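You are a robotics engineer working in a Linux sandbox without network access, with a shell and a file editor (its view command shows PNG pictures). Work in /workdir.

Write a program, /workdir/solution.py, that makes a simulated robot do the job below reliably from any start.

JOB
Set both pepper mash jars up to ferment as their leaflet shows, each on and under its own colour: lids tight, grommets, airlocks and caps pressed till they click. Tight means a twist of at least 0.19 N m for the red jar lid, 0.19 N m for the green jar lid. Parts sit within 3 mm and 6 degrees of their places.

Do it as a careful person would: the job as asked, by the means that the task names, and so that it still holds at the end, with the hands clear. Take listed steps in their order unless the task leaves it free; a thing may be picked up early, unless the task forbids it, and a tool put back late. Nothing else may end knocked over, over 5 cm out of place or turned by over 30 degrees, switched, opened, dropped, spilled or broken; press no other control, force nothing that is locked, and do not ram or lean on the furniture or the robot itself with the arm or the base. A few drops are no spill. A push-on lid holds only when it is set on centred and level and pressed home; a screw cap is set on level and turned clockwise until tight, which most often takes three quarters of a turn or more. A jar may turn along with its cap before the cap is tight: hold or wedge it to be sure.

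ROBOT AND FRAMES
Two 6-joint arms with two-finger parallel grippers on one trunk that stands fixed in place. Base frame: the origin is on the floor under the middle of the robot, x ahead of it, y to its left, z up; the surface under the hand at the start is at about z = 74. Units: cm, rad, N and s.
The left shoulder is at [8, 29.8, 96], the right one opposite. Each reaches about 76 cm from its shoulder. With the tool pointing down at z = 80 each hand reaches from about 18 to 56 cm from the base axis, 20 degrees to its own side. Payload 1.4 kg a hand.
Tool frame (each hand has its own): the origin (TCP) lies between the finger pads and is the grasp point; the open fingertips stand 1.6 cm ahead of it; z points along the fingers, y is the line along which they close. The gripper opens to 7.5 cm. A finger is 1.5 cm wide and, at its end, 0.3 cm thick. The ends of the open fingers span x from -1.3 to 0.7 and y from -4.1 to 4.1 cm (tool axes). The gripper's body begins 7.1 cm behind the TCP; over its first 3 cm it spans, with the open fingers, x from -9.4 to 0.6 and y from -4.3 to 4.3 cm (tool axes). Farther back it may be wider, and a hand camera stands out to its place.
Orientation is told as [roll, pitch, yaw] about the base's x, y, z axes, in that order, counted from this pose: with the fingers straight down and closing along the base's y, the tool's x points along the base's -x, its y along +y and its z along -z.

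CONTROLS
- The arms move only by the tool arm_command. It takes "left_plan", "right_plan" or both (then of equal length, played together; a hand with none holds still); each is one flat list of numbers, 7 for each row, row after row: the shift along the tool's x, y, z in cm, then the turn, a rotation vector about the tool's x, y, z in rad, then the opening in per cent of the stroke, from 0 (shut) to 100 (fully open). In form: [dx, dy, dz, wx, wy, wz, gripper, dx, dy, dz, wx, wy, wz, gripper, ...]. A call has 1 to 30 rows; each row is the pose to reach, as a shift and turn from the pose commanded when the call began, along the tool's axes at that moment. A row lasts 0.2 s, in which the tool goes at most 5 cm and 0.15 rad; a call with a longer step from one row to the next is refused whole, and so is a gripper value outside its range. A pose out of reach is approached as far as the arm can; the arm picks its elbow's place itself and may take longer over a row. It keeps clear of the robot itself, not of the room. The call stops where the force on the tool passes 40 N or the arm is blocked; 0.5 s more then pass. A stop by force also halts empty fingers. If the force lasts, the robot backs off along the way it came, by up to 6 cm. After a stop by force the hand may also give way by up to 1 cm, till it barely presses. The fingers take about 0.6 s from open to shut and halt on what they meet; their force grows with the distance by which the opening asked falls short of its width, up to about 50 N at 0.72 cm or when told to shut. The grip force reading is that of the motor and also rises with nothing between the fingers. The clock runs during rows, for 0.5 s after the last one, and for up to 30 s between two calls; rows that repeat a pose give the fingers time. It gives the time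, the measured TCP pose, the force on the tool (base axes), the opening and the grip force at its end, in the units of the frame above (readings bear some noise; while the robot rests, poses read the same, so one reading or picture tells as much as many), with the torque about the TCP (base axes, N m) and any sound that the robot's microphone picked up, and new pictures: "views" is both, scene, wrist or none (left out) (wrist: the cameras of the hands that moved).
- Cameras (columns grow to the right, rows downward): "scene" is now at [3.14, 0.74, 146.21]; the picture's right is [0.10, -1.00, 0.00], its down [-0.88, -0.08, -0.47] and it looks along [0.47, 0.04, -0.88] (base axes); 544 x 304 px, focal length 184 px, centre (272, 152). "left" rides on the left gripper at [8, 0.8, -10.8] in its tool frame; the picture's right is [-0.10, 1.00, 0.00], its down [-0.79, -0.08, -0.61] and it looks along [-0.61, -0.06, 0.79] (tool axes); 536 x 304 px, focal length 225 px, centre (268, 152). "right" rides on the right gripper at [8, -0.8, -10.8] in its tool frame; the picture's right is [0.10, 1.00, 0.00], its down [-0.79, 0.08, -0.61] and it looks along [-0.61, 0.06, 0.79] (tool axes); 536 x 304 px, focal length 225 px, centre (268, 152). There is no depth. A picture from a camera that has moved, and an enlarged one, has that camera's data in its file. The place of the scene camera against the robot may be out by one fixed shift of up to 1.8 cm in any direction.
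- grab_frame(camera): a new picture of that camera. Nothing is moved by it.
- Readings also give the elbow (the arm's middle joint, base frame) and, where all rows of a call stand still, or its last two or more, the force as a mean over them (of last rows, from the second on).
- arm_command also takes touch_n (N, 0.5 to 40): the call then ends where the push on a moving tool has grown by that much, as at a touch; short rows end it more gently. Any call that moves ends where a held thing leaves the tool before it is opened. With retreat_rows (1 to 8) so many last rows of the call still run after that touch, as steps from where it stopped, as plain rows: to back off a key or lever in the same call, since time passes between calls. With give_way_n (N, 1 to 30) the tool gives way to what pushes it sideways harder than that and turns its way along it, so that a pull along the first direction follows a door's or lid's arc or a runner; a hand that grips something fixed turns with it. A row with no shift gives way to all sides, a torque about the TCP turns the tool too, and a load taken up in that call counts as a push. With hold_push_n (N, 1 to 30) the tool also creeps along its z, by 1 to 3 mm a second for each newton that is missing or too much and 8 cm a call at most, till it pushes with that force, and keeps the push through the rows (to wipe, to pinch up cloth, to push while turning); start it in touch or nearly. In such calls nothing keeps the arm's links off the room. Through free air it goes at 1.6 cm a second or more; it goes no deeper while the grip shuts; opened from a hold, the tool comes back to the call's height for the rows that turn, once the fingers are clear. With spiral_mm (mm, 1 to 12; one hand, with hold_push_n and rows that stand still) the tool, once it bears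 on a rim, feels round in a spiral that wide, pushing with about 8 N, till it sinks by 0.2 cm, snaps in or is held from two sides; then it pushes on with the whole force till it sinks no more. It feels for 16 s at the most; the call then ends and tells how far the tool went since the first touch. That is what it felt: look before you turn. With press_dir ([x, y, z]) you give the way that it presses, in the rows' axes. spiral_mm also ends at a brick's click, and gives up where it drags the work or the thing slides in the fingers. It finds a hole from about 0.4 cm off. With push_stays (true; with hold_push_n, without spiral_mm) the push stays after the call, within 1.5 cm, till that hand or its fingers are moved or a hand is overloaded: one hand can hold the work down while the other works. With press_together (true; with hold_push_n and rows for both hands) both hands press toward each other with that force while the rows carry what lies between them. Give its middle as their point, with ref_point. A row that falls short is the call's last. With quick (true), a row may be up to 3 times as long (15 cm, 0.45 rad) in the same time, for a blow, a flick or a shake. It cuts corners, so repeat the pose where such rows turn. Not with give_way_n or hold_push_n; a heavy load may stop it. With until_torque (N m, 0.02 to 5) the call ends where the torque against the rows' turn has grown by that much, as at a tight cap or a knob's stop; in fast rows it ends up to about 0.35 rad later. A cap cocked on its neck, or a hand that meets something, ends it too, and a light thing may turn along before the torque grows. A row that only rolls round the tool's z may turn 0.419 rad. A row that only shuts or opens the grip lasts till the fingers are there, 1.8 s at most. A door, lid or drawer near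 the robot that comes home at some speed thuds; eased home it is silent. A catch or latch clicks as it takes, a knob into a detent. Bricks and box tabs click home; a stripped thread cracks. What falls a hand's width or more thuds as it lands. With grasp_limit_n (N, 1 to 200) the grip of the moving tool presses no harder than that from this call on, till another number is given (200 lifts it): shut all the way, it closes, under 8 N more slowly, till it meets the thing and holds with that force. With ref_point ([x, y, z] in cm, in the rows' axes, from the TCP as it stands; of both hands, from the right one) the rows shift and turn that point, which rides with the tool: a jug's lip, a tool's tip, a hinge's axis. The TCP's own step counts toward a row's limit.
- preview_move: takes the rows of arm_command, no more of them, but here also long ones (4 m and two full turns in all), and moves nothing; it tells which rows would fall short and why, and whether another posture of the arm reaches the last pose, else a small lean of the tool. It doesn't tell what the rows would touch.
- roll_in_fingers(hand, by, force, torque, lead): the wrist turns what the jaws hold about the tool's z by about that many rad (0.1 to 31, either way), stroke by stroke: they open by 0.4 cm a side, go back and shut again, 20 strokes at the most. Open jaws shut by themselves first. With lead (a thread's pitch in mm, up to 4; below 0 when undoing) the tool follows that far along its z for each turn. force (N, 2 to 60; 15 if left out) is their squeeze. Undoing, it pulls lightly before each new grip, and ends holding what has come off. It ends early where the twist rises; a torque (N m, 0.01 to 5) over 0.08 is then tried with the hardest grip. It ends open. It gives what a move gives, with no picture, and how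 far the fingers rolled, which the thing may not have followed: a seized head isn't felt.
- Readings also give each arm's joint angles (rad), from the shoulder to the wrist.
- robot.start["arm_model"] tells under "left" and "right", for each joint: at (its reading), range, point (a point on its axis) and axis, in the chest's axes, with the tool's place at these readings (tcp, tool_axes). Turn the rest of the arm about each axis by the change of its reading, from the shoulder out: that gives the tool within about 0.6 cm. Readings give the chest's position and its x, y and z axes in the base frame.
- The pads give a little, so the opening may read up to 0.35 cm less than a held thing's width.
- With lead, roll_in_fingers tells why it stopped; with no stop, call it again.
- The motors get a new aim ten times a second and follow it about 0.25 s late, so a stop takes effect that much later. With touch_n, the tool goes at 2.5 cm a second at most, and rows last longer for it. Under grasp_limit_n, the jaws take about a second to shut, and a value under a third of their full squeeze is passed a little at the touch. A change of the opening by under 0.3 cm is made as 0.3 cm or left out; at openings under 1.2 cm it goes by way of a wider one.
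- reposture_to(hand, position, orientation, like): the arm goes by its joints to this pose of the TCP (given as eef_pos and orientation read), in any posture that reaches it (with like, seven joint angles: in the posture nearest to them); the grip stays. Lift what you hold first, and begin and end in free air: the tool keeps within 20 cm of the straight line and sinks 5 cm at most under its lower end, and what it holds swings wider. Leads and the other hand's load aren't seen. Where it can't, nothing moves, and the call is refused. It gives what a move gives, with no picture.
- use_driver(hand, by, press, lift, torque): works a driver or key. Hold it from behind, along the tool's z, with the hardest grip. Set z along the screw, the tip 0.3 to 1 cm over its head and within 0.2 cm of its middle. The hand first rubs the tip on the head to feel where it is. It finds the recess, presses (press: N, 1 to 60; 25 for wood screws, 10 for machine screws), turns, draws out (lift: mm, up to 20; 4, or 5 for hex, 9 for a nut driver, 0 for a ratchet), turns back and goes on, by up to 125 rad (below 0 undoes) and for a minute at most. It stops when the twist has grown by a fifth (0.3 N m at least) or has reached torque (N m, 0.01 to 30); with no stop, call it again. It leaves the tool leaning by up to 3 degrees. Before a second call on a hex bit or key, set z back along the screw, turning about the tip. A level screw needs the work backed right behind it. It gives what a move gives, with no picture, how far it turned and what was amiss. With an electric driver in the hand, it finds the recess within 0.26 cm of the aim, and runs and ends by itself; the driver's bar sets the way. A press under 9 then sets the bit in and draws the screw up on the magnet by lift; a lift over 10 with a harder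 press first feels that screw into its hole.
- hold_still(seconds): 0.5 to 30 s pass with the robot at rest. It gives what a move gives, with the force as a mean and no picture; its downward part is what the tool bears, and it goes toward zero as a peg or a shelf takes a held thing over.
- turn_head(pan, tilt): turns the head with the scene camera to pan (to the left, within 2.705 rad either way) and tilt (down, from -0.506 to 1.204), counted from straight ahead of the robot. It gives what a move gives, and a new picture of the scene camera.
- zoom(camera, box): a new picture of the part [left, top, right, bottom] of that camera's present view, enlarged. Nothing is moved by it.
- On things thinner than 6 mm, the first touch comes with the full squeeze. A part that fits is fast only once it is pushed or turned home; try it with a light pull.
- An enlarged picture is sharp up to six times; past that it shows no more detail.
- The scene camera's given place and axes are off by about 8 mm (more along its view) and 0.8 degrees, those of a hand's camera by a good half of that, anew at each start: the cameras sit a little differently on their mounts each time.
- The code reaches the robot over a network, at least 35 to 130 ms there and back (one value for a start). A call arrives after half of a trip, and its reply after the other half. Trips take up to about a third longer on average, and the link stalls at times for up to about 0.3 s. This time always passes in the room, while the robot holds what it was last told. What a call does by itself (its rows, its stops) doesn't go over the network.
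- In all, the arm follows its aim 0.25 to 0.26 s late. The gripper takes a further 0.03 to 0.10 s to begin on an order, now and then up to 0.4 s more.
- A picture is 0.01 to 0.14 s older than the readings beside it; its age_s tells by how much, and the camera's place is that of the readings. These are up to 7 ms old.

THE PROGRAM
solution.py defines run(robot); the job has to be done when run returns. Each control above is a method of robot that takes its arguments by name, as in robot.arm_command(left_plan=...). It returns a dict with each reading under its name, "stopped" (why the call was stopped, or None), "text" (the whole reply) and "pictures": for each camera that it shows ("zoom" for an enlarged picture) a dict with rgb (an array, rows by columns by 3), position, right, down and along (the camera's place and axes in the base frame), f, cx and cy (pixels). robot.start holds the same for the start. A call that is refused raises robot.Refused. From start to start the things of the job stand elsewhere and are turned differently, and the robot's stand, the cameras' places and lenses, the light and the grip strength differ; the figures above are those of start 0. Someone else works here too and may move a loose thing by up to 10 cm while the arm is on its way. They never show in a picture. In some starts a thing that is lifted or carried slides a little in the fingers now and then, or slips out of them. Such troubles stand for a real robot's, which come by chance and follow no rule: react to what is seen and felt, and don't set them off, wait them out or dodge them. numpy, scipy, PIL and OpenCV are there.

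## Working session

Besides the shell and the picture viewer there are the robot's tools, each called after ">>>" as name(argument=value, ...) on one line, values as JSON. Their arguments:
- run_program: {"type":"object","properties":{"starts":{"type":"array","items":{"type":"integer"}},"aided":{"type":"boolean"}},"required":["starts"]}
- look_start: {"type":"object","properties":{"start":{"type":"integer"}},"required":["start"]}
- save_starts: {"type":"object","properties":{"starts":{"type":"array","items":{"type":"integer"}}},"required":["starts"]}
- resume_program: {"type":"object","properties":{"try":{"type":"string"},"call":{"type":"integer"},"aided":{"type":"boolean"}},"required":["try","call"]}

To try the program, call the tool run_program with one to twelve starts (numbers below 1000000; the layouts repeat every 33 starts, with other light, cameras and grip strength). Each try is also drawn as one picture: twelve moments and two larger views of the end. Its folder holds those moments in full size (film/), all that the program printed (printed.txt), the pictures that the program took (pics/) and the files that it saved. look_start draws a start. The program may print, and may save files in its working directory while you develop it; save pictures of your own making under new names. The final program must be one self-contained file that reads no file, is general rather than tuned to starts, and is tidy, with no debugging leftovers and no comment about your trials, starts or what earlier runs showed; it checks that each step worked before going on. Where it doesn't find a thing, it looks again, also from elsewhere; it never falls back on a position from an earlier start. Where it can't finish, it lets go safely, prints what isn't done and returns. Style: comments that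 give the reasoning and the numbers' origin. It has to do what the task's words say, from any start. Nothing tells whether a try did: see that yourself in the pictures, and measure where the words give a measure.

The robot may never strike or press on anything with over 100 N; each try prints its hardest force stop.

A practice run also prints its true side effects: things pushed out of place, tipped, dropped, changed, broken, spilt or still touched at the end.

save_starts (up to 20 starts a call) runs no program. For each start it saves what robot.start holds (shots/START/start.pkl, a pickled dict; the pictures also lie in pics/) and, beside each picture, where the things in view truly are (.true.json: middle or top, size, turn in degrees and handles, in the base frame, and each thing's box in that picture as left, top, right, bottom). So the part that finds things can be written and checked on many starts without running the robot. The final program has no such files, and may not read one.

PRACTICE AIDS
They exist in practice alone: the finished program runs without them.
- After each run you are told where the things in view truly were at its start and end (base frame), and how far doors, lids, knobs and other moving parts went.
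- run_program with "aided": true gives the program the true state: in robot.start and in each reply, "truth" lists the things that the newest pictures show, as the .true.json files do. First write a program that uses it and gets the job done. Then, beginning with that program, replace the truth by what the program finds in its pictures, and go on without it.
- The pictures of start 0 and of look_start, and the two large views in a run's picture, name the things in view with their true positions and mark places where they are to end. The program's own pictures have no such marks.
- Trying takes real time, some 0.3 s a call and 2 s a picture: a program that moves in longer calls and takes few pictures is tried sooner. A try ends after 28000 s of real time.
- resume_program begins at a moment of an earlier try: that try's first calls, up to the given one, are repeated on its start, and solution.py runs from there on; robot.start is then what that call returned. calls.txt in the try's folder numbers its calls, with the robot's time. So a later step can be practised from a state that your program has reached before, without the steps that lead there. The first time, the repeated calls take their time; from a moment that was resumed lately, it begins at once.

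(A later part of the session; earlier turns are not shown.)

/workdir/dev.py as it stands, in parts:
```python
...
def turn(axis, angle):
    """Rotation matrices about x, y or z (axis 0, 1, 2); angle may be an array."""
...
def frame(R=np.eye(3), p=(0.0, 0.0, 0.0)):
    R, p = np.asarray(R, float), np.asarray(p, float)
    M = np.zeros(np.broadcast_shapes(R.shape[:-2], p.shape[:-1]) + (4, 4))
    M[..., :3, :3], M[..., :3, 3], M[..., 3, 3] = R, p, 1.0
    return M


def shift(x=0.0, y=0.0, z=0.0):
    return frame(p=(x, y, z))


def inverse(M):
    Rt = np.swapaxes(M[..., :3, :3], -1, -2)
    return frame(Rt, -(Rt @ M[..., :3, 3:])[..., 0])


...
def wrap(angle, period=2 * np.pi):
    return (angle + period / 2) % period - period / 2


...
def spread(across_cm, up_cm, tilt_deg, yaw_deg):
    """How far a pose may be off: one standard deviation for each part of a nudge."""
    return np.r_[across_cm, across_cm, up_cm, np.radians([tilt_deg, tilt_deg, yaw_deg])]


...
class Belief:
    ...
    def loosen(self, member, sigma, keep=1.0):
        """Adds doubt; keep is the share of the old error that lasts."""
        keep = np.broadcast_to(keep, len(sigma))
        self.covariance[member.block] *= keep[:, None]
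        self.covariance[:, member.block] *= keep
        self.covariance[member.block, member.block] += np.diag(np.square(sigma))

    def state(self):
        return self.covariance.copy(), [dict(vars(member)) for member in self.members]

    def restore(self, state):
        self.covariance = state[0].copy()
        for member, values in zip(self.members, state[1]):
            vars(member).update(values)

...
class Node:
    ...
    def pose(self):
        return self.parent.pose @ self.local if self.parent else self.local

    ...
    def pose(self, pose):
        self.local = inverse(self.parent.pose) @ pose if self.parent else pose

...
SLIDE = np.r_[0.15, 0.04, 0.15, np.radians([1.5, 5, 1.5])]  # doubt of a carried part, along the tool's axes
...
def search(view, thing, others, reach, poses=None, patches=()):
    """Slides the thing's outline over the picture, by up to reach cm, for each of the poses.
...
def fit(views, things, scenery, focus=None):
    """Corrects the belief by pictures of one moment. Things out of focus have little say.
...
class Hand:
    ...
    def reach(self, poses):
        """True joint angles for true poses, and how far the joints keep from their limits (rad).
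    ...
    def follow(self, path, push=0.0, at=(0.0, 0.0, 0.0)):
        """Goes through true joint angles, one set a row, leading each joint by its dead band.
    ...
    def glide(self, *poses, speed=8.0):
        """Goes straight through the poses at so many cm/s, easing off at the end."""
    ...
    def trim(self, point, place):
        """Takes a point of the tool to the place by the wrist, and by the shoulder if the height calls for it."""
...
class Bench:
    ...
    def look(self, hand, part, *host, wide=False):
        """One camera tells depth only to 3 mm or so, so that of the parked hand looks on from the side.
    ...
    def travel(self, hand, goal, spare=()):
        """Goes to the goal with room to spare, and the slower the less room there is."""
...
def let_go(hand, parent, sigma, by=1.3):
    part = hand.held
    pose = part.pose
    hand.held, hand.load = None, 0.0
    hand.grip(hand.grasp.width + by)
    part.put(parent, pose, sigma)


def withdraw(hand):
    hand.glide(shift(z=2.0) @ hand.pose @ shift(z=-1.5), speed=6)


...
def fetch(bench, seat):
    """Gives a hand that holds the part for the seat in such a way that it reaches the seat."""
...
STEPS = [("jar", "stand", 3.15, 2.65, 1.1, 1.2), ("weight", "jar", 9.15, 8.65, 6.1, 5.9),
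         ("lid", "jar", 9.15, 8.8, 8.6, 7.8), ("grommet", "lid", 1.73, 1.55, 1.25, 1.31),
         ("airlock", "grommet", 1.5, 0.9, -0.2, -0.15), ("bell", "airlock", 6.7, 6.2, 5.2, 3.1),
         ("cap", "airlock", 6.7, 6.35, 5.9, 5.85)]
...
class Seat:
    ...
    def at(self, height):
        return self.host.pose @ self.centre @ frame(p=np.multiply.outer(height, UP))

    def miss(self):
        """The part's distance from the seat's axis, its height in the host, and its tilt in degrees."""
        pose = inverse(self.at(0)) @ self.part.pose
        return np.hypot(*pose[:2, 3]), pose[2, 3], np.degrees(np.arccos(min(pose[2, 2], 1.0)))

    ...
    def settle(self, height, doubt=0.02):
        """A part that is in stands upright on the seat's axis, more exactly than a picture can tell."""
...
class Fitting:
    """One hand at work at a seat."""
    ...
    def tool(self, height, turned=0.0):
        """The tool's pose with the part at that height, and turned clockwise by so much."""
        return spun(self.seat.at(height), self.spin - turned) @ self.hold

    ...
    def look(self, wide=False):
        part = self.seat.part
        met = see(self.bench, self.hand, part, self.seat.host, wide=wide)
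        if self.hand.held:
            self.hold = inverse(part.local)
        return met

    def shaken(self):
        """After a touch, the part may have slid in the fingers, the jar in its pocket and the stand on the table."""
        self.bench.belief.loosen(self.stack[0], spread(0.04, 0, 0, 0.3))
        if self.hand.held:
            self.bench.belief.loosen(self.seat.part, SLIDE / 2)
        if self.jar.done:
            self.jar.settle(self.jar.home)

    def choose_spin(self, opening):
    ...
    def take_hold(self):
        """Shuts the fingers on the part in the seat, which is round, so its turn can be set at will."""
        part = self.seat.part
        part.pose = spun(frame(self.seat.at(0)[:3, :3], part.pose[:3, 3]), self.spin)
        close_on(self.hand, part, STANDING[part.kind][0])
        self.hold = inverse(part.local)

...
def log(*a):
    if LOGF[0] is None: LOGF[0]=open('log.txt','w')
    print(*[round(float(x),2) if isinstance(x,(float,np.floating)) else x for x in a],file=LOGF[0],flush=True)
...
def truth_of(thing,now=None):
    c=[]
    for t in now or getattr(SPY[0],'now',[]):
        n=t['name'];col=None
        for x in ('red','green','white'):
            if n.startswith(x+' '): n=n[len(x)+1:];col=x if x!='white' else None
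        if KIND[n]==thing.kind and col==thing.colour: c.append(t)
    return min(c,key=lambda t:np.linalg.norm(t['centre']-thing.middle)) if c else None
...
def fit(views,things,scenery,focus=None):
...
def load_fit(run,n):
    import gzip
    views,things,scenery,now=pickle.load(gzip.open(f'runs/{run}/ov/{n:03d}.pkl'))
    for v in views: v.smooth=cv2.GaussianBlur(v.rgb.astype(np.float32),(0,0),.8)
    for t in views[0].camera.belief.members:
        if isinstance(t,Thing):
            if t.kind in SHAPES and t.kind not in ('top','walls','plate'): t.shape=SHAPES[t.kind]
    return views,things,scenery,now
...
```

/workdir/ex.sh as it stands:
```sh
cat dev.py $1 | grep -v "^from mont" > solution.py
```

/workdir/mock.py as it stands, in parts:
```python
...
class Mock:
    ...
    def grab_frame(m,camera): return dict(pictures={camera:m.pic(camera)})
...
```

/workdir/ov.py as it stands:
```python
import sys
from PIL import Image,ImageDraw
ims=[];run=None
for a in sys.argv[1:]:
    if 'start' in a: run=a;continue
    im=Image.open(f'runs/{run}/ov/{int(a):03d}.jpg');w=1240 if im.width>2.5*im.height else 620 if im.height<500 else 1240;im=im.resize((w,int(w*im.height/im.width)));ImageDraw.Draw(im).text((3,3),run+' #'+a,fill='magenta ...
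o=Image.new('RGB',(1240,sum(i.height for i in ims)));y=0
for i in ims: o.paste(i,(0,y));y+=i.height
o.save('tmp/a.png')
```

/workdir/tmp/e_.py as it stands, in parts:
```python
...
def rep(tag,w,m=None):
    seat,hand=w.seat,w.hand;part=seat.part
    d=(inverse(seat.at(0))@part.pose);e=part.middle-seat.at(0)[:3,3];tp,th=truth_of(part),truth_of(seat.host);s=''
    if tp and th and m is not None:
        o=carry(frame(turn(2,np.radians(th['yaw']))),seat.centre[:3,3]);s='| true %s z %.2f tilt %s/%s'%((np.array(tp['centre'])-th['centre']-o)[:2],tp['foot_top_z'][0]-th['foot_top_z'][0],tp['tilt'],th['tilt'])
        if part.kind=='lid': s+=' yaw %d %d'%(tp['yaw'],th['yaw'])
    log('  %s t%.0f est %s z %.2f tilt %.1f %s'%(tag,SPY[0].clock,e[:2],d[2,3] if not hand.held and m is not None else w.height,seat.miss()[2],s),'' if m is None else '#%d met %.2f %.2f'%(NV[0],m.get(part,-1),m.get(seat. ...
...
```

View /workdir/tmp/a.png

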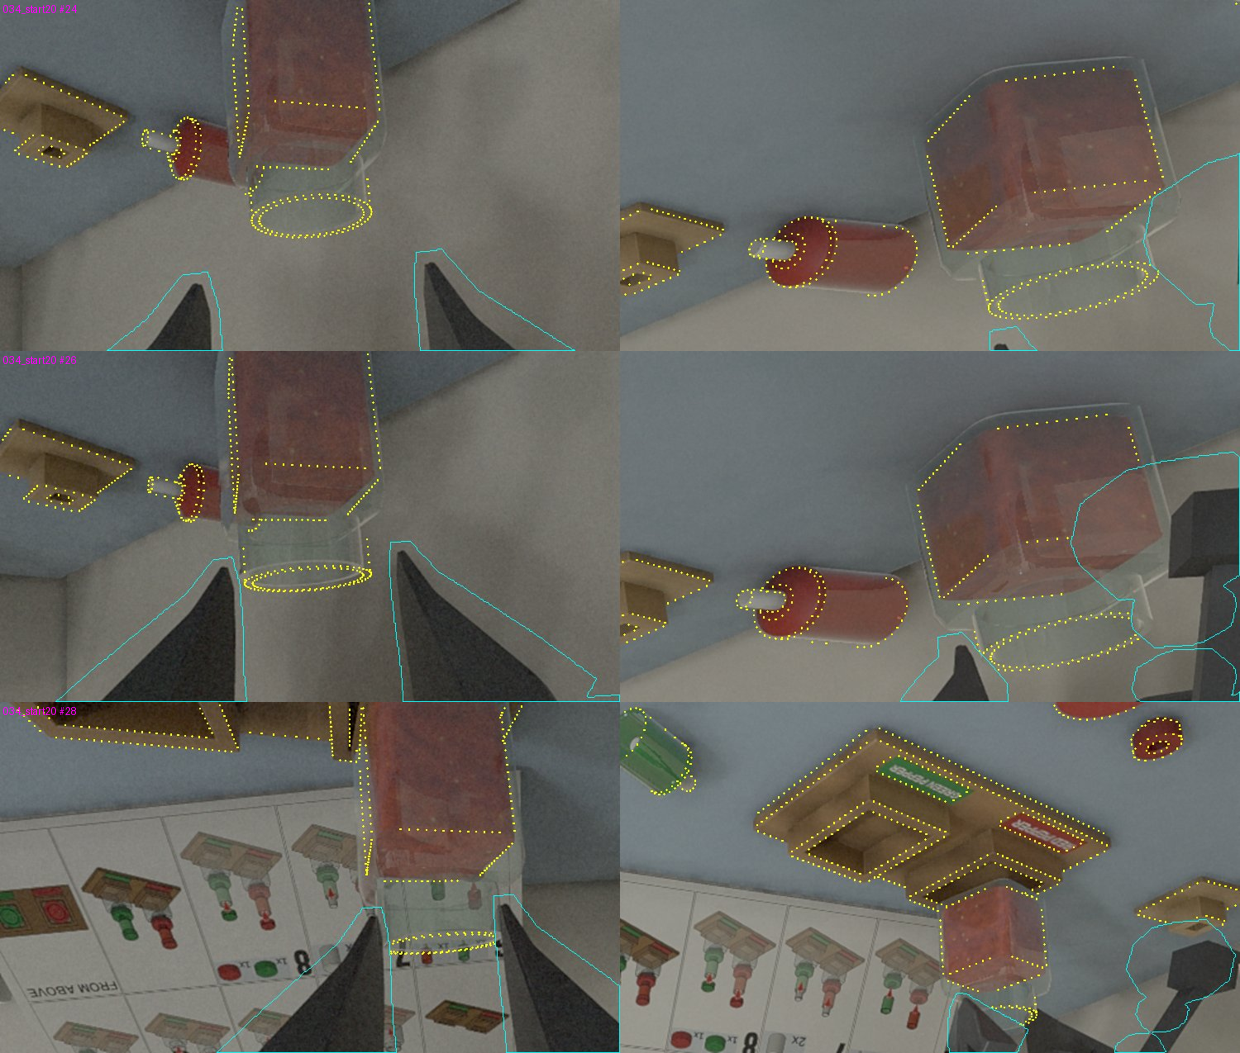

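```bash
cd /workdir && cat > tmp/y1.py <<'EOF'
from dev import *
import sys
def yaw(P): return np.degrees(np.arctan2(P[1,0],P[0,0]))
for run,ns in (('034_start20',(23,24,25,26,27,28,29,50,51,52,53,54)),):
  for n in ns:
    views,things,scenery,now=load_fit(run,n);B=views[0].camera.belief
    jars=[t for t in things if t.kind=='jar' and (t.colour=='red')==(n<49)]
    if not jars: continue
    j=jars[0];t=truth_of(j,now)
    if not t: continue
    st=B.state();o=[]
    for d in (-10,-5,0,5,10):
        B.restore(st);j.pose=j.pose@frame(turn(2,np.radians(d)));B.loosen(j,spread(.15,0,0,2) if not isinstance(j.parent,Hand) else SLIDE)
        m=fit(views,things,scenery,{j})
        o.append('%5.1f %s'%(wrap(yaw(j.pose)-t['yaw'],90),m.get(j,np.zeros(1)).round(2)))
    B.restore(st);print(n,'prior %.1f'%wrap(yaw(j.pose)-t['yaw'],90),' | '.join(o))
EOF
./py tmp/y1.py
```

```text
24 prior 6.3  -4.0 [0.18 0.38] |   1.5 [0.26 0.48] |   5.9 [0.22 0.49] |  11.1 [0.23 0.36] |  16.4 [0.23 0.26]
25 prior 6.1  -3.8 [0.22 0.55] |   1.0 [0.21 0.51] |   5.9 [0.27 0.5 ] |  10.9 [0.19 0.43] |  16.1 [0.23 0.3 ]
26 prior 6.1  -3.8 [0.25 0.54] |   1.0 [0.26 0.53] |   6.1 [0.3  0.52] |  10.9 [0.2 0.5] |  16.1 [0.26 0.35]
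27 prior 6.1  -3.9 [0.36 0.52] |   1.0 [0.2  0.53] |   6.0 [0.36 0.42] |  10.8 [0.4 0.3] |  16.0 [0.35 0.35]
28 prior 6.1  -4.1 [0.29 0.79] |   0.6 [0.3 0.7] |   5.7 [0.4  0.48] |  10.8 [0.42 0.6 ] |  15.9 [0.37 0.53]
29 prior 6.1  -3.9 [0.44 0.76] |   1.1 [0.44 0.67] |   5.8 [0.45 0.7 ] |  10.9 [0.39 0.59] |  15.9 [0.33 0.56]
50 prior -1.1 -11.0 [0.33 0.64] |  -6.2 [0.34 0.61] |  -0.7 [0.39 0.67] |   3.4 [0.45 0.71] |   8.6 [0.53 0.64]
51 prior -0.1 -10.1 [0.46 0.62] |  -4.8 [0.51 0.62] |   0.0 [0.56 0.65] |   4.7 [0.55 0.58] |  10.1 [0.57 0.52]
52 prior -0.0 -10.0 [0.44 0.61] |  -4.8 [0.52 0.61] |   0.0 [0.61 0.67] |   4.8 [0.57 0.59] |  10.1 [0.55 0.53]
53 prior 0.0 -10.0 [0.28 0.39] |  -5.1 [0.17 0.34] |   0.1 [0.21 0.61] |   5.1 [0.24 0.37] |  10.1 [0.24 0.33]
54 prior -0.1  -9.3 [0.41 0.39] |  -4.5 [0.47 0.59] |   0.1 [0.5  0.59] |   4.6 [0.48 0.51] |   9.8 [0.42 0.42]
```

```bash
cd /workdir && cat > tmp/y2.py <<'EOF'
import glob,re,numpy as np
a=[];b=[]
for f in sorted(glob.glob('runs/0[23][0-9]_start*/log.txt')):
    if f[5:8]<'026': continue
    sv=False
    for l in open(f):
        if l.startswith('survey'): sv=True
        m=re.search(r'jar yaw-hand: est (\S+) true (\S+)',l)
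        if m:
            e=(float(m[1])-float(m[2])+45)%90-45;(b if sv else a).append((round(e,1),f[5:17])); sv=False
print(len(a),np.std([x[0] for x in a]),[x for x in a if abs(x[0])>2.5]);print(b)
EOF
./py tmp/y2.py
```

```text
114 2.158578553754779 [(3.1, '026_start10/'), (2.8, '026_start14/'), (3.3, '027_start14/'), (-3.4, '027_start35/'), (-2.9, '027_start40/'), (-2.6, '028_start35/'), (-3.6, '028_start44/'), (-5.2, '029_start38/'), (-3.4, '029_start38/'), (3.4, '029_start50/'), (-3.4, '029_start66/'), (10.3, '030_start42/'), (2.8, '030_start72/'), (3.4, '030_start76/'), (3.5, '031_start76/'), (-4.2, '032_start68/'), (2.8, '032_start70/'), (-2.9, '032_start71/'), (-2.7, '032_start71/'), (-3.7, '032_start77/'), (-2.7, '032_start77/'), (3.9, '032_start80/'), (-2.6, '032_start84/'), (-3.1, '032_start84/'), (4.4, '034_start22/'), (3.3, '034_start23/'), (-4.3, '034_start68/')]
[(1.0, '026_start10/'), (0.4, '026_start12/'), (0.8, '026_start14/'), (-2.3, '026_start6/l'), (0.0, '026_start8/l'), (-1.1, '026_start9/l'), (0.6, '027_start14/'), (-0.8, '027_start15/'), (-10.2, '027_start16/'), (0.0, '027_start17/'), (5.2, '027_start17/'), (-2.7, '027_start18/'), (-2.0, '027_start19/'), (-1.4, '027_start33/'), (-1.8, '027_start34/'), (-0.3, '027_start35/'), (-1.0, '027_start40/'), (-3.5, '027_start44/'), (0.9, '027_start9/l'), (-0.2, '027_start9/l'), (-1.5, '028_start33/'), (1.7, '028_start34/'), (1.0, '029_start36/'), (-5.6, '029_start50/'), (1.1, '029_start67/'), (0.8, '030_start36/'), (-0.5, '030_start42/'), (-1.6, '030_start69/'), (0.9, '030_start69/'), (-0.3, '030_start74/'), (0.5, '031_start45/'), (0.6, '032_start73/'), (0.9, '032_start83/'), (6.0, '034_start20/')]
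```

```bash
cd /workdir && cat > tmp/e12.py <<'EOF'
# lid dropped from over the rim
STEPS[:]=[STEPS[0],("lid","jar",9.15,8.97,8.8,8.4)]
def tru(w,tag):
    w.hand.robot.grab_frame(camera=w.hand.name);rep(tag,w,{})
def lid_fit(bench,seat):
    w=Fitting(bench,seat);hand=w.hand=fetch(bench,seat)
    seat.part,w.hold=hand.held,inverse(hand.held.local)
    w.choose_spin(hand.grasp.opening);bench.travel(hand,w.tool(seat.mouth+1.6));w.shaken();bench.belief.loosen(seat.part,SLIDE);w.look(wide=True)
    for k,r in enumerate((0,0.08,0.12,0.16,0.22) if seat.colour=='red' else (0,0,0.1,0.14,0.3)):
        a=bench.random.uniform(0,6.28);aside=r*np.r_[np.cos(a),np.sin(a),0]
        hand.glide(w.tool(seat.mouth+0.6),speed=3);n=0
        for attempt in range(10):
            w.look();off=np.linalg.norm((seat.part.pose[:3,3]-seat.at(0)[:3,3]-aside)[:2]);_,height,tilt=seat.miss()
            if off<0.04+0.005*attempt and height<seat.mouth+0.55 and height>seat.mouth+0.1: break
            hand.trim(w.bottom,seat.at(seat.mouth+0.35)[:3,3]+aside);n+=1
        tru(w,'HELD r=%.2f n=%d'%(r,n));hold=w.hold
        let_go(hand,seat.host,spread(0.1,0.3,3,1),by=2);seat.settle(8.45,0.3);bench.belief.loosen(seat.part,spread(0.1,0,3,0))
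        tru(w,'FELL');w.shaken();w.look();w.hold=hold
        if k==4: break
        hand.follow(hand.reach(w.tool(np.linspace(w.height,seat.miss()[1],3)))[0])
        w.take_hold()
        hand.follow(hand.reach(w.tool(w.height,np.array([-.05,-.1,-.15,-.15])))[0])
        hand.glide(shift(z=1.5)@hand.pose,speed=2);tru(w,'LIFTED');w.shaken();w.look()
    withdraw(hand);seat.done=True
_fp2=_fp
def _fp(b,seat): return lid_fit(b,seat) if seat.kind=='lid' else _fp2(b,seat)
EOF
cat tmp/e9.py tmp/e12.py > tmp/e_.py; sh ex.sh tmp/e_.py
```

```text
(no output)
```

>>> run_program(starts=[22,23,68,70], aided=true)

```text
start 22: the program ran to its end; ended at 751 s after 910 calls; force stops 0; side effects: none; picture: runs/035_start22/film.png
truly, at the start (base frame, cm): jar stand middle [58.5, 6.6, 75.6], turned -102.0 degrees; red mash jar middle [67.9, 35.8, 78.6], turned -72.0 degrees; glass weight middle [46.8, 28.5, 75.1], turned -14.0 degrees; white airlock bell middle [43.1, 14.4, 75.5], turned 167.0 degrees; green mash jar middle [36.8, -5.0, 78.6], turned -172.0 degrees; glass weight middle [54.6, -11.5, 75.1], turned -51.0 degrees; white airlock bell middle [52.4, -20.3, 75.5], turned 119.0 degrees; red jar lid middle [35.4, 10.5, 74.9], turned -141.0 degrees; red grommet middle [45.5, 8.1, 74.8], turned -129.0 degrees; red airlock middle [39.9, 20.5, 75.7], turned -162.0 degrees; red airlock cap middle [37.8, 31.8, 74.8], turned -71.0 degrees; green jar lid middle [42.9, -13.4, 74.9], turned -86.0 degrees; green grommet middle [36.5, 2.6, 74.8], turned 23.0 degrees; green airlock middle [45.8, -1.4, 75.7], turned -75.0 degrees; green airlock cap middle [43.3, -23.6, 74.8], turned -117.0 degrees; airlock rack middle [59.0, 33.5, 75.2], turned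 -90.0 degrees
truly, at the end (base frame, cm): jar stand middle [53.3, 3.5, 75.6], turned -59.0 degrees; red mash jar middle [50.9, 8.8, 79.8], turned -60.0 degrees; glass weight middle [46.8, 28.5, 75.1], turned -14.0 degrees; white airlock bell middle [43.1, 14.4, 75.5], turned 167.0 degrees; green mash jar middle [56.7, -1.2, 79.8], turned -60.0 degrees; glass weight middle [54.6, -11.5, 75.1], turned -51.0 degrees; white airlock bell middle [52.4, -20.3, 75.5], turned 119.0 degrees; red jar lid middle [50.9, 8.8, 84.5], turned -59.0 degrees; red grommet middle [43.5, 6.6, 74.8], turned -139.0 degrees; red airlock middle [39.9, 20.5, 75.7], turned -162.0 degrees; red airlock cap middle [37.8, 31.8, 74.8], turned -71.0 degrees; green jar lid middle [56.7, -1.2, 84.5], turned -49.0 degrees; green grommet middle [36.5, 2.6, 74.8], turned 23.0 degrees; green airlock middle [45.8, -1.4, 75.7], turned -75.0 degrees; green airlock cap middle [43.3, -23.6, 74.8], turned -117.0 degrees
red jar: the red jar doesn't go in
green lid: the green lid is not where it should be
green lid: the green lid has slid in the fingers

start 23: the program ran to its end; ended at 276 s after 293 calls; force stops 0; side effects: mash jar red is still touched; picture: runs/035_start23/film.png
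truly, at the start (base frame, cm): jar stand middle [57.2, 3.0, 75.6], turned -96.0 degrees; red mash jar middle [62.4, 23.0, 78.6], turned -89.0 degrees; glass weight middle [52.2, 38.2, 75.1], turned -96.0 degrees; white airlock bell middle [35.4, 30.6, 75.5], turned -94.0 degrees; green mash jar middle [67.0, -23.0, 78.6], turned -108.0 degrees; glass weight middle [43.9, 1.3, 75.1], turned 75.0 degrees; white airlock bell middle [44.7, -24.5, 75.5], turned 64.0 degrees; red jar lid middle [47.6, 27.7, 74.9], turned 130.0 degrees; red grommet middle [37.6, 25.8, 74.8], turned -90.0 degrees; red airlock middle [74.1, 33.1, 75.8], turned -73.0 degrees; red airlock cap middle [39.6, 36.4, 74.8], turned -97.0 degrees; green jar lid middle [36.6, -10.5, 74.9], turned -128.0 degrees; green grommet middle [44.2, 9.1, 74.8], turned -47.0 degrees; green airlock middle [36.0, -1.2, 75.7], turned 171.0 degrees; green airlock cap middle [38.5, -22.9, 74.8], turned -173.0 degrees; airlock rack middle [68.9, 34.6, 75.2], turned -99.0 degrees
truly, at the end (base frame, cm): jar stand middle [54.8, 1.9, 75.6], turned -81.0 degrees; red mash jar middle [52.5, 5.3, 89.3], turned -81.0 degrees; glass weight middle [52.2, 38.2, 75.1], turned -96.0 degrees; green mash jar middle [56.3, -3.7, 79.8], turned -83.0 degrees; glass weight middle [43.9, 1.3, 75.1], turned 75.0 degrees; white airlock bell middle [44.7, -24.5, 75.5], turned 64.0 degrees; red jar lid middle [52.6, 5.4, 94.0], turned 134.0 degrees; red grommet middle [37.6, 25.8, 74.8], turned -90.0 degrees; red airlock middle [74.1, 33.1, 75.8], turned -73.0 degrees; red airlock cap middle [39.6, 36.4, 74.8], turned -97.0 degrees; green jar lid middle [36.6, -10.5, 74.9], turned -128.0 degrees; green grommet middle [44.2, 9.1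, 74.8], turned -47.0 degrees; green airlock middle [36.0, -1.2, 75.7], turned 171.0 degrees; green airlock cap middle [38.5, -22.9, 74.8], turned -173.0 degrees; airlock leaflet middle [79.7, 5.8, 87.3], turned -93.0 degrees; airlock rack middle [59.0, -23.5, 75.2], turned -90.0 degrees
red lid: the red lid has slid in the fingers
While backing off: there is no place to put the red lid down
While backing off: there is no place to put the red lid down
While backing off: there is no place to put the red lid down
While backing off: there is no place to put the red lid down
While backing off: there is no place to put the red lid down
While backing off: there is no place to put the red lid down
Not done: the lid of the red jar
Not done: the lid of the green jar

start 68: the program ran to its end; ended at 381 s after 421 calls; force stops 0; side effects: none; picture: runs/035_start68/film.png
truly, at the start (base frame, cm): jar stand middle [55.4, 15.0, 75.6], turned -90.0 degrees; red mash jar middle [43.7, 36.2, 78.6], turned -2.0 degrees; glass weight middle [63.3, 31.1, 75.1], turned -174.0 degrees; white airlock bell middle [52.5, 34.9, 75.5], turned -86.0 degrees; green mash jar middle [56.1, -4.7, 78.6], turned -34.0 degrees; glass weight middle [45.4, -13.5, 75.1], turned 52.0 degrees; white airlock bell middle [64.4, 7.0, 75.5], turned 130.0 degrees; red jar lid middle [43.6, 13.8, 74.9], turned 19.0 degrees; red grommet middle [46.1, 22.7, 74.8], turned 81.0 degrees; red airlock middle [46.5, 52.1, 75.7], turned 151.0 degrees; red airlock cap middle [35.8, 36.5, 74.8], turned 140.0 degrees; green jar lid middle [43.7, 5.2, 74.9], turned 101.0 degrees; green grommet middle [37.1, 18.0, 74.8], turned -173.0 degrees; green airlock middle [61.6, -17.9, 75.7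], turned -60.0 degrees; green airlock cap middle [35.7, 12.3, 74.8], turned 111.0 degrees; airlock rack middle [59.0, 43.5, 75.2], turned -90.0 degrees
truly, at the end (base frame, cm): jar stand middle [52.8, 13.4, 75.6], turned -69.0 degrees; red mash jar middle [51.3, 19.1, 79.8], turned 19.0 degrees; glass weight middle [63.3, 31.1, 75.1], turned -174.0 degrees; white airlock bell middle [52.5, 34.9, 75.5], turned -86.0 degrees; green mash jar middle [55.4, 8.2, 79.8], turned 23.0 degrees; glass weight middle [45.4, -13.5, 75.1], turned 52.0 degrees; white airlock bell middle [40.0, -9.3, 75.5], turned 88.0 degrees; red jar lid middle [51.3, 19.1, 84.5], turned 118.0 degrees; red grommet middle [42.7, 21.1, 74.8], turned 75.0 degrees; red airlock middle [46.5, 52.1, 75.7], turned 151.0 degrees; red airlock cap middle [35.8, 36.5, 74.8], turned 140.0 degrees; green jar lid middle [55.4, 8.2, 84.5], turned 127.0 degrees; green grommet middle [37.1, 18.0, 74.8], turned -173.0 degrees; green airlock middle [61.6, -17.9, 75.7], turned -60.0 degrees; green airlock cap middle [35.7, 12.3, 74.8], turned 111.0 degrees

start 70: the program ran to its end; ended at 398 s after 444 calls; force stops 0; side effects: none; picture: runs/035_start70/film.png
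truly, at the start (base frame, cm): jar stand middle [53.9, 3.6, 75.6], turned -91.0 degrees; red mash jar middle [58.1, 24.0, 78.6], turned -89.0 degrees; glass weight middle [32.5, 24.5, 75.1], turned -92.0 degrees; white airlock bell middle [40.3, 8.4, 75.5], turned -103.0 degrees; green mash jar middle [46.6, -14.6, 78.6], turned -70.0 degrees; glass weight middle [30.2, -12.6, 75.1], turned -148.0 degrees; white airlock bell middle [37.1, -11.7, 75.5], turned 173.0 degrees; red jar lid middle [46.3, 23.6, 74.9], turned -33.0 degrees; red grommet middle [44.1, 2.6, 74.8], turned 3.0 degrees; red airlock middle [45.8, 34.7, 75.7], turned 129.0 degrees; red airlock cap middle [28.4, 38.1, 74.8], turned -49.0 degrees; green jar lid middle [39.9, -5.0, 74.9], turned 89.0 degrees; green grommet middle [35.3, 1.8, 74.8], turned -1.0 degrees; green airlock middle [28.8, -20.3, 75.7], turned 127.0 degrees; green airlock cap middle [28.9, 5.7, 74.8], turned 93.0 degrees; airlock rack middle [54.0, 33.5, 75.2], turned -90.0 degrees
truly, at the end (base frame, cm): jar stand middle [50.0, 1.0, 75.6], turned -61.0 degrees; red mash jar middle [47.8, 6.4, 79.8], turned -62.0 degrees; glass weight middle [32.5, 24.5, 75.1], turned -92.0 degrees; white airlock bell middle [38.9, 7.4, 75.5], turned -97.0 degrees; green mash jar middle [53.3, -3.8, 79.8], turned -60.0 degrees; glass weight middle [30.2, -12.6, 75.1], turned -148.0 degrees; white airlock bell middle [37.1, -11.7, 75.5], turned 173.0 degrees; red jar lid middle [47.8, 6.4, 84.5], turned 16.0 degrees; red grommet middle [42.1, 1.2, 74.8], turned 0.0 degrees; red airlock middle [45.8, 34.7, 75.7], turned 129.0 degrees; red airlock cap middle [28.4, 38.1, 74.8], turned -49.0 degrees; green jar lid middle [53.7, -3.1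, 84.6], turned 167.0 degrees; green grommet middle [35.3, 1.8, 74.8], turned -1.0 degrees; green airlock middle [28.8, -20.3, 75.7], turned 127.0 degrees; green airlock cap middle [28.9, 5.7, 74.8], turned 93.0 degrees
```

```bash
cd /workdir; for s in 22 23 68 70; do echo "--- $s"; grep -E "HELD|FELL|LIFTED|== .* lid" runs/035_start$s/log.txt | sed -E 's/est \[.*\] z ([0-9.]+) tilt ([0-9.]+) \|/ez \1 et \2/; s/#.*//' | cut -c1-120; done; sed -n '1,/TROUBLE/p' runs/035_start22/log.txt | cut -c1-150 | grep -vE "look" | head -40
```

```text
--- 22
== red lid t303 call 325
  HELD r=0.00 n=1 t332 ez 9.41 et 0.5 true [0.2 0. ] z 9.30 tilt 1/0 yaw -92 -103 
  FELL t334 ez 8.45 et 0.0 true [0. 0.] z 8.40 tilt 0/0 yaw -94 -103 
  LIFTED t342 ez 8.56 et 1.6 true [0. 0.] z 8.30 tilt 2/0 yaw -87 -99 
  HELD r=0.08 n=10 t362 ez 9.38 et 1.1 true [0.2 0.1] z 9.20 tilt 1/0 yaw -93 -100 
  FELL t363 ez 8.45 et 0.0 true [0. 0.] z 8.40 tilt 0/0 yaw -94 -101 
  LIFTED t371 ez 9.42 et 2.4 true [ 0.2 -0.1] z 9.20 tilt 2/0 yaw -89 -96 
  HELD r=0.12 n=2 t377 ez 9.48 et 1.0 true [0.1 0.1] z 9.30 tilt 1/0 yaw -91 -96 
  FELL t379 ez 8.45 et 0.0 true [0. 0.] z 8.40 tilt 0/0 yaw -91 -96 
  LIFTED t387 ez 9.70 et 2.8 true [ 0.5 -0.1] z 9.40 tilt 3/0 yaw -86 -91 
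  HELD r=0.16 n=1 t391 ez 9.40 et 1.0 true [0.3 0.1] z 9.20 tilt 1/0 yaw -89 -91 
  FELL t392 ez 8.45 et 0.0 true [0. 0.] z 8.40 tilt 0/0 yaw -91 -91 
  LIFTED t404 ez 9.30 et 3.0 true [0.2 0. ] z 8.40 tilt 3/3 yaw -85 -86 
  HELD r=0.22 n=10 t424 ez 8.60 et 1.7 true [0.  0.1] z 8.40 tilt 1/1 yaw -88 -89 
  FELL t425 ez 8.45 et 0.0 true [0. 0.] z 8.40 tilt 0/0 yaw -88 -89 
== green lid t428 call 493
  HELD r=0.00 n=7 t463 ez 9.48 et 0.3 true [ 0.1 -0.1] z 9.30 tilt 1/0 yaw -47 -88 
  FELL t465 ez 8.45 et 0.0 true [0. 0.] z 8.40 tilt 0/0 yaw -47 -88 
  LIFTED t474 ez 9.70 et 0.9 true [-0.1  0.1] z 9.50 tilt 1/0 yaw -41 -84 
  HELD r=0.00 n=0 t476 ez 9.58 et 0.3 true [0.1 0. ] z 9.50 tilt 0/0 yaw -47 -84 
  FELL t478 ez 8.45 et 0.0 true [0. 0.] z 8.40 tilt 0/0 yaw -47 -84 
  LIFTED t486 ez 9.97 et 0.9 true [ 0.1 -0.2] z 9.80 tilt 1/0 yaw -42 -79 
  HELD r=0.10 n=2 t492 ez 9.35 et 0.5 true [ 0.  -0.1] z 9.20 tilt 0/0 yaw -44 -79 
  FELL t494 ez 8.45 et 0.0 true [0. 0.] z 8.40 tilt 0/0 yaw -44 -79 
  LIFTED t503 ez 8.75 et 1.4 true [ 0.  -0.1] z 8.40 tilt 1/1 yaw -38 -73 
  HELD r=0.14 n=2 t509 ez 9.50 et 0.2 true [0.2 0.1] z 9.40 tilt 1/0 yaw -42 -75 
  FELL t511 ez 8.45 et 0.0 true [0. 0.] z 8.40 tilt 0/0 yaw -42 -75 
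  LIFTED t519 ez 8.55 et 1.6 true [-0.1  0. ] z 8.40 tilt 1/1 yaw -35 -68 
  HELD r=0.30 n=10 t539 ez 9.35 et 2.0 true [0.6 0.2] z 9.10 tilt 2/0 yaw -37 -72 
  FELL t540 ez 8.45 et 0.0 true [0.8 0.3] z 6.90 tilt 28/0 yaw -42 -72 
== green lid t549 call 658
== green lid t598 call 705
  HELD r=0.00 n=10 t642 ez 9.34 et 0.3 true [0.1 0. ] z 9.30 tilt 0/0 yaw -56 -71 
  FELL t643 ez 8.45 et 0.0 true [0.1 0. ] z 8.40 tilt 0/0 yaw -55 -71 
  LIFTED t651 ez 10.02 et 0.5 true [0.1 0. ] z 9.80 tilt 1/0 yaw -49 -66 
  HELD r=0.00 n=10 t673 ez 9.11 et 0.6 true [0. 0.] z 9.00 tilt 1/0 yaw -52 -66 
  FELL t674 ez 8.45 et 0.0 true [0. 0.] z 8.40 tilt 0/0 yaw -51 -66 
  LIFTED t683 ez 9.90 et 0.5 true [0.2 0.1] z 9.70 tilt 0/0 yaw -47 -61 
  HELD r=0.10 n=2 t688 ez 9.50 et 0.6 true [0. 0.] z 9.40 tilt 1/0 yaw -47 -61 
  FELL t690 ez 8.45 et 0.0 true [0. 0.] z 8.40 tilt 0/0 yaw -51 -61 
  LIFTED t699 ez 8.62 et 0.9 true [ 0.  -0.1] z 8.40 tilt 0/0 yaw -46 -57 
  HELD r=0.14 n=7 t715 ez 9.37 et 0.3 true [0.  0.1] z 9.30 tilt 0/0 yaw -47 -57 
  FELL t717 ez 8.45 et 0.0 true [0. 0.] z 8.40 tilt 0/0 yaw -47 -57 
  LIFTED t726 ez 8.92 et 1.9 true [-0.5 -0.2] z 8.80 tilt 1/5 yaw -39 -59 
  HELD r=0.30 n=6 t740 ez 9.26 et 0.7 true [-0.2  0. ] z 9.20 tilt 1/0 yaw -47 -59 
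  FELL t742 ez 8.45 et 0.0 true [0. 0.] z 8.40 tilt 0/0 yaw -46 -59 
--- 23
== red lid t118 call 109
  HELD r=0.00 n=6 t164 ez 9.35 et 0.4 true [0.1 0. ] z 9.30 tilt 0/0 yaw 135 -96 
  FELL t166 ez 8.45 et 0.0 true [0. 0.] z 8.40 tilt 0/0 yaw 135 -96 
  LIFTED t174 ez 9.40 et 0.9 true [ 0.1 -0.1] z 9.40 tilt 1/0 yaw 141 -93 
  HELD r=0.08 n=3 t183 ez 9.47 et 0.1 true [0.1 0.1] z 9.50 tilt 1/0 yaw 135 -93 
  FELL t185 ez 8.45 et 0.0 true [0. 0.] z 8.40 tilt 0/0 yaw 135 -93 
  LIFTED t194 ez 8.98 et 3.1 true [ 0.1 -0.1] z 8.90 tilt 2/0 yaw 139 -89 
  HELD r=0.12 n=7 t209 ez 9.58 et 1.6 true [ 0.  -0.1] z 9.50 tilt 1/0 yaw 136 -89 
  FELL t211 ez 8.45 et 0.0 true [0. 0.] z 8.40 tilt 0/0 yaw 134 -89 
  LIFTED t220 ez 9.37 et 2.6 true [0. 0.] z 9.40 tilt 1/0 yaw 138 -85 
  HELD r=0.16 n=2 t227 ez 9.32 et 1.1 true [0.2 0.2] z 9.20 tilt 1/0 yaw 135 -85 
  FELL t229 ez 8.45 et 0.0 true [0.2 0.2] z 7.70 tilt 18/0 yaw 135 -85 
  LIFTED t237 ez 8.34 et 3.1 true [0.4 0.1] z 7.60 tilt 17/3 yaw 139 -79 
--- 68
== red lid t153 call 142
  HELD r=0.00 n=0 t181 ez 9.69 et 0.2 true [0. 0.] z 9.70 tilt 0/0 yaw 103 0 
  FELL t184 ez 8.45 et 0.0 true [0. 0.] z 8.40 tilt 0/0 yaw 103 0 
  LIFTED t193 ez 9.84 et 0.9 true [ 0.3 -0.1] z 9.80 tilt 1/0 yaw 109 3 
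  HELD r=0.08 n=3 t201 ez 9.42 et 0.4 true [0.  0.1] z 9.40 tilt 1/0 yaw 104 3 
  FELL t203 ez 8.45 et 0.0 true [0. 0.] z 8.40 tilt 0/0 yaw 104 3 
  LIFTED t211 ez 9.95 et 2.8 true [ 0.5 -0.1] z 9.80 tilt 2/0 yaw 109 7 
  HELD r=0.12 n=2 t217 ez 9.28 et 0.7 true [0.  0.2] z 9.20 tilt 1/0 yaw 108 7 
  FELL t219 ez 8.45 et 0.0 true [0. 0.] z 8.40 tilt 0/0 yaw 109 7 
  LIFTED t228 ez 9.96 et 1.5 true [ 0.  -0.1] z 9.90 tilt 1/0 yaw 112 10 
  HELD r=0.16 n=1 t233 ez 9.67 et 0.5 true [0.1 0.2] z 9.60 tilt 1/0 yaw 109 10 
  FELL t235 ez 8.45 et 0.0 true [0. 0.] z 8.40 tilt 0/0 yaw 109 10 
  LIFTED t246 ez 9.09 et 1.5 true [ 0.1 -0.1] z 8.40 tilt 2/2 yaw 110 12 
  HELD r=0.22 n=10 t268 ez 8.59 et 1.0 true [0. 0.] z 8.40 tilt 1/1 yaw 107 8 
  FELL t270 ez 8.45 et 0.0 true [0. 0.] z 8.40 tilt 0/0 yaw 107 8 
== green lid t272 call 285
  HELD r=0.00 n=1 t298 ez 9.40 et 0.2 true [0. 0.] z 9.40 tilt 0/0 yaw 122 12 
  FELL t300 ez 8.45 et 0.0 true [0. 0.] z 8.40 tilt 0/0 yaw 122 12 
  LIFTED t308 ez 8.98 et 1.3 true [-0.1  0. ] z 8.90 tilt 1/0 yaw 127 13 
  HELD r=0.00 n=3 t316 ez 9.36 et 0.1 true [0. 0.] z 9.20 tilt 0/0 yaw 122 13 
  FELL t318 ez 8.45 et 0.0 true [0. 0.] z 8.40 tilt 0/0 yaw 122 13 
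  LIFTED t327 ez 8.54 et 1.7 true [0. 0.] z 8.50 tilt 1/0 yaw 127 18 
  HELD r=0.10 n=1 t331 ez 9.44 et 1.0 true [-0.1  0. ] z 9.40 tilt 1/0 yaw 123 18 
  FELL t334 ez 8.45 et 0.0 true [0. 0.] z 8.40 tilt 0/0 yaw 123 18 
  LIFTED t342 ez 9.01 et 1.0 true [-0.1  0. ] z 8.90 tilt 1/0 yaw 129 23 
  HELD r=0.14 n=3 t350 ez 9.50 et 0.4 true [-0.1  0.1] z 9.40 tilt 0/0 yaw 125 23 
  FELL t353 ez 8.45 et 0.0 true [0. 0.] z 8.40 tilt 0/0 yaw 127 23 
  LIFTED t362 ez 9.39 et 0.3 true [-0.2  0.1] z 9.40 tilt 0/0 yaw 136 23 
  HELD r=0.30 n=3 t370 ez 9.29 et 0.9 true [0.2 0.2] z 9.20 tilt 1/0 yaw 128 23 
  FELL t372 ez 8.45 et 0.0 true [0. 0.] z 8.40 tilt 0/0 yaw 127 23 
--- 70
== red lid t119 call 106
  HELD r=0.00 n=7 t160 ez 9.53 et 0.5 true [0. 0.] z 9.40 tilt 1/0 yaw 2 -92 
  FELL t162 ez 8.45 et 0.0 true [0. 0.] z 8.40 tilt 0/0 yaw 2 -92 
  LIFTED t171 ez 8.83 et 1.4 true [-0.1  0. ] z 8.60 tilt 1/0 yaw 9 -88 
  HELD r=0.08 n=5 t184 ez 9.49 et 0.4 true [0. 0.] z 9.40 tilt 1/0 yaw 2 -88 
  FELL t186 ez 8.45 et 0.0 true [0. 0.] z 8.40 tilt 0/0 yaw -1 -88 
  LIFTED t195 ez 9.65 et 2.6 true [ 0.4 -0.1] z 9.50 tilt 2/0 yaw 3 -84 
  HELD r=0.12 n=2 t201 ez 9.51 et 2.2 true [ 0.  -0.2] z 9.30 tilt 2/0 yaw 0 -84 
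  FELL t203 ez 8.45 et 0.0 true [0. 0.] z 8.40 tilt 0/0 yaw -1 -83 
  LIFTED t212 ez 10.29 et 1.8 true [ 0.5 -0.2] z 10.10 tilt 2/0 yaw 4 -79 
  HELD r=0.16 n=5 t224 ez 9.50 et 1.6 true [0.1 0.2] z 9.30 tilt 1/0 yaw 0 -79 
  FELL t227 ez 8.45 et 0.0 true [0. 0.] z 8.40 tilt 0/0 yaw -2 -79 
  LIFTED t239 ez 9.94 et 2.3 true [0.1 0. ] z 8.40 tilt 2/2 yaw 3 -75 
  HELD r=0.22 n=10 t261 ez 8.75 et 1.5 true [0.1 0. ] z 8.40 tilt 0/1 yaw -2 -79 
  FELL t262 ez 8.45 et 0.0 true [0. 0.] z 8.40 tilt 0/0 yaw 1 -77 
== green lid t265 call 285
  HELD r=0.00 n=6 t305 ez 9.70 et 0.4 true [0. 0.] z 9.70 tilt 0/0 yaw 155 -78 
  FELL t307 ez 8.45 et 0.0 true [0. 0.] z 8.40 tilt 0/0 yaw 155 -78 
  LIFTED t316 ez 9.26 et 0.6 true [-0.1  0.1] z 9.20 tilt 1/0 yaw 162 -74 
  HELD r=0.00 n=5 t328 ez 9.65 et 0.3 true [-0.1  0. ] z 9.60 tilt 0/0 yaw 155 -74 
  FELL t330 ez 8.45 et 0.0 true [0. 0.] z 8.40 tilt 0/0 yaw 155 -74 
  LIFTED t339 ez 10.01 et 0.8 true [0.1 0. ] z 9.90 tilt 0/0 yaw 161 -69 
  HELD r=0.10 n=2 t345 ez 9.64 et 0.5 true [0.2 0.1] z 9.50 tilt 0/0 yaw 157 -69 
  FELL t348 ez 8.45 et 0.0 true [0. 0.] z 8.40 tilt 0/0 yaw 158 -69 
  LIFTED t356 ez 8.77 et 1.4 true [-0.1  0. ] z 8.50 tilt 2/0 yaw 164 -64 
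  HELD r=0.14 n=2 t363 ez 9.69 et 0.7 true [0.2 0.1] z 9.50 tilt 1/0 yaw 163 -64 
  FELL t365 ez 8.45 et 0.0 true [0. 0.] z 8.40 tilt 0/0 yaw 165 -64 
  LIFTED t374 ez 8.59 et 0.7 true [0. 0.] z 8.40 tilt 1/1 yaw 170 -59 
  HELD r=0.30 n=4 t385 ez 9.57 et 1.0 true [0.1 0.3] z 9.40 tilt 1/0 yaw 170 -60 
  FELL t387 ez 8.45 et 0.0 true [0.4 0.6] z 7.00 tilt 26/0 yaw 169 -60 
bearings #16 table [ 0.87 -1.39] stand err [array([ 1.46, -1.77])] [array([ 0.9,  0.4, -1.4, -2.4, -1. ,  0.6]), array([-2.6,  0.8, -1.3,  2.2,  0.5, 
== red jar t34 call 23
  pick red jar [70.49 34.13 78.57] left [ 0.94 45.    0.    0.98] #16
    jar yaw-hand: est 5.9 true 1.4
    jar yaw-hand lifted: est 6.6 true 1.1
    picked gap 4.81 hold err [-0.11  0.29  0.23  0.75  0.22 -0.58] t54
  at seat left lean 45 gap 4.81 stroke 0 r 59
  sunk(aim 0, 1) False t70 est [0.1  0.03] z 3.35 tilt 0.1  
  sunk(aim 3, 2) False t84 est [ 0.09 -0.09] z 3.16 tilt 0.3  
  sunk(aim 0, 2) False t94 est [ 0.09 -0.02] z 3.36 tilt 0.3  
  sunk(aim 1, 2) False t106 est [ 0.06 -0.04] z 3.33 tilt 0.5  
  sunk(aim 1, 2) False t119 est [-0.1  -0.08] z 2.94 tilt 0.4  
  sunk(aim 0, 2) False t128 est [ 0.18 -0.12] z 3.51 tilt 0.7  
  sunk(aim 0, 2) False t137 est [ 0.15 -0.3 ] z 3.18 tilt 0.7  
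  sunk(aim 0, 2) False t146 est [-0.11 -0.16] z 3.14 tilt 0.3  
  sunk(aim 0, 2) False t157 est [ 0.1  -0.25] z 3.24 tilt 0.6  
  sunk(aim 0, 1) False t166 est [0.17 0.04] z 3.40 tilt 0.7  
  sunk(aim 0, 3) False t176 est [-0.1 -0.1] z 3.06 tilt 0.8  
  sunk(aim 0, 2) False t191 est [ 0.33 -0.17] z 3.32 tilt 0.5  
  sunk(aim 0, 2) False t204 est [0.12 0.17] z 3.46 tilt 0.4  
TROUBLE the red jar doesn't go in #56 call 221 ['fit_part', 'bring']
```

```bash
cd /workdir && sed -n '1,/== green jar/p' runs/035_start22/log.txt | cut -c1-130 | grep -B1 -E "sunk|TROUBLE|yaw-hand" | grep -v "^--" | head -60; grep -h bearings runs/034_start22/log.txt runs/035_start22/log.txt; grep -h bearings runs/03[2-5]*/log.txt | sed -E 's/.*stand err \[array\((\[[^]]*\]).*/\1/' | tr '\n' ' '
```

```text
  pick red jar [70.49 34.13 78.57] left [ 0.94 45.    0.    0.98] #16
    jar yaw-hand: est 5.9 true 1.4
    second look #21 [0.39]
    jar yaw-hand lifted: est 6.6 true 1.1
  look t69 est [ 0.08 -0.01] z 3.57 tilt 0.3 | true [0.04 0.26] z 3.30 tilt 1/0 #25 met 0.50 0.82
  sunk(aim 0, 1) False t70 est [0.1  0.03] z 3.35 tilt 0.1  
  look t78 est [ 0.05 -0.05] z 3.77 tilt 0.6 | true [0.04 0.16] z 3.50 tilt 2/0 #28 met 0.46 0.82
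  sunk(aim 3, 2) False t84 est [ 0.09 -0.09] z 3.16 tilt 0.3  
  look t90 est [ 0.12 -0.06] z 3.76 tilt 0.5 | true [0.14 0.16] z 3.50 tilt 1/0 #31 met 0.49 0.79
  sunk(aim 0, 2) False t94 est [ 0.09 -0.02] z 3.36 tilt 0.3  
  look t101 est [ 0.12 -0.04] z 3.83 tilt 0.8 | true [0.04 0.16] z 3.50 tilt 2/0 #34 met 0.48 0.79
  sunk(aim 1, 2) False t106 est [ 0.06 -0.04] z 3.33 tilt 0.5  
  look t114 est [-0.01 -0.06] z 3.48 tilt 0.2 | true [-0.06  0.16] z 3.00 tilt 5/0 #37 met 0.47 0.80
  sunk(aim 1, 2) False t119 est [-0.1  -0.08] z 2.94 tilt 0.4  
  look t124 est [ 0.18 -0.09] z 3.99 tilt 0.9 | true [0.24 0.06] z 3.50 tilt 5/0 #39 met 0.48 0.83
  sunk(aim 0, 2) False t128 est [ 0.18 -0.12] z 3.51 tilt 0.7  
  look t133 est [ 0.24 -0.12] z 3.91 tilt 1.1 | true [0.24 0.06] z 3.50 tilt 5/0 #41 met 0.45 0.81
  sunk(aim 0, 2) False t137 est [ 0.15 -0.3 ] z 3.18 tilt 0.7  
  look t143 est [ 0.03 -0.04] z 3.95 tilt 1.0 | true [0.04 0.06] z 3.50 tilt 4/0 #44 met 0.51 0.82
  sunk(aim 0, 2) False t146 est [-0.11 -0.16] z 3.14 tilt 0.3  
  look t154 est [ 0.14 -0.17] z 3.89 tilt 0.7 | true [ 0.14 -0.04] z 3.50 tilt 4/0 #46 met 0.46 0.83
  sunk(aim 0, 2) False t157 est [ 0.1  -0.25] z 3.24 tilt 0.6  
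  look t163 est [0.16 0.03] z 3.57 tilt 0.7 | true [0.14 0.16] z 3.20 tilt 4/0 #48 met 0.50 0.84
  sunk(aim 0, 1) False t166 est [0.17 0.04] z 3.40 tilt 0.7  
  look t172 est [ 0.01 -0.05] z 3.98 tilt 1.3 | true [-0.06  0.06] z 3.60 tilt 4/0 #50 met 0.53 0.83
  sunk(aim 0, 3) False t176 est [-0.1 -0.1] z 3.06 tilt 0.8  
  look t188 est [ 0.24 -0.11] z 3.63 tilt 0.5 | true [ 0.44 -0.04] z 3.30 tilt 3/0 #53 met 0.54 0.84
  sunk(aim 0, 2) False t191 est [ 0.33 -0.17] z 3.32 tilt 0.5  
  look t201 est [0.07 0.12] z 3.72 tilt 0.4 | true [0.34 0.16] z 3.40 tilt 3/0 #56 met 0.63 0.83
  sunk(aim 0, 2) False t204 est [0.12 0.17] z 3.46 tilt 0.4  
TROUBLE the red jar doesn't go in #56 call 221 ['fit_part', 'bring']
  sunk(aim 0, 2) False t215 est [ 6.54 10.68] z 0.19 tilt 0.2  
  pick red jar [68.89 21.13 78.58] left [ 1.3  45.    0.    0.98] #61
    jar yaw-hand: est -18.3 true -19.3
    jar yaw-hand lifted: est -18.3 true -19.3
  look t253 est [ 0.04 -0.04] z 3.57 tilt 0.6 | true [-0.06 -0.24] z 3.50 tilt 1/0 #68 met 0.55 0.83
  sunk(aim 0, 3) True t257 est [0.08 0.04] z 2.30 tilt 0.6  
bearings #16 table [ 0.85 -1.47] stand err [array([ 1.45, -1.9 ])] [array([ 1. ,  0.5, -1.4, -2.4, -1. ,  0.7]), array([-2.8,  0.7, -1.2,  2.2,  0.5, -0.4])]
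bearings #16 table [ 0.87 -1.39] stand err [array([ 1.46, -1.77])] [array([ 0.9,  0.4, -1.4, -2.4, -1. ,  0.6]), array([-2.6,  0.8, -1.3,  2.2,  0.5, -0.4])]
[0.6 , 0.91] [ 0.22, -1.01] [0.43, 0.34] [-0.53, -1.17] [0.22, 0.17] [ 0.02, -1.27] [0.08, 0.01] [ 0.89, -1.27] [ 0.14, -0.55] [0.98, 0.4 ] [ 0.82, -3.1 ] [ 0.27, -0.76] [ 0.16, -0.23] [ 1.45, -1.9 ] [0.52, 1.95] [ 0.25, -1.1 ] [ 1.46, -1.77] [0.5 , 1.89] [ 0.3 , -1.07] [0.38, 0.45] 
```

```bash
cd /workdir && ./py ov.py 035_start22 17 21 23 2>&1 | tail -3
```

```text
(no output)
```

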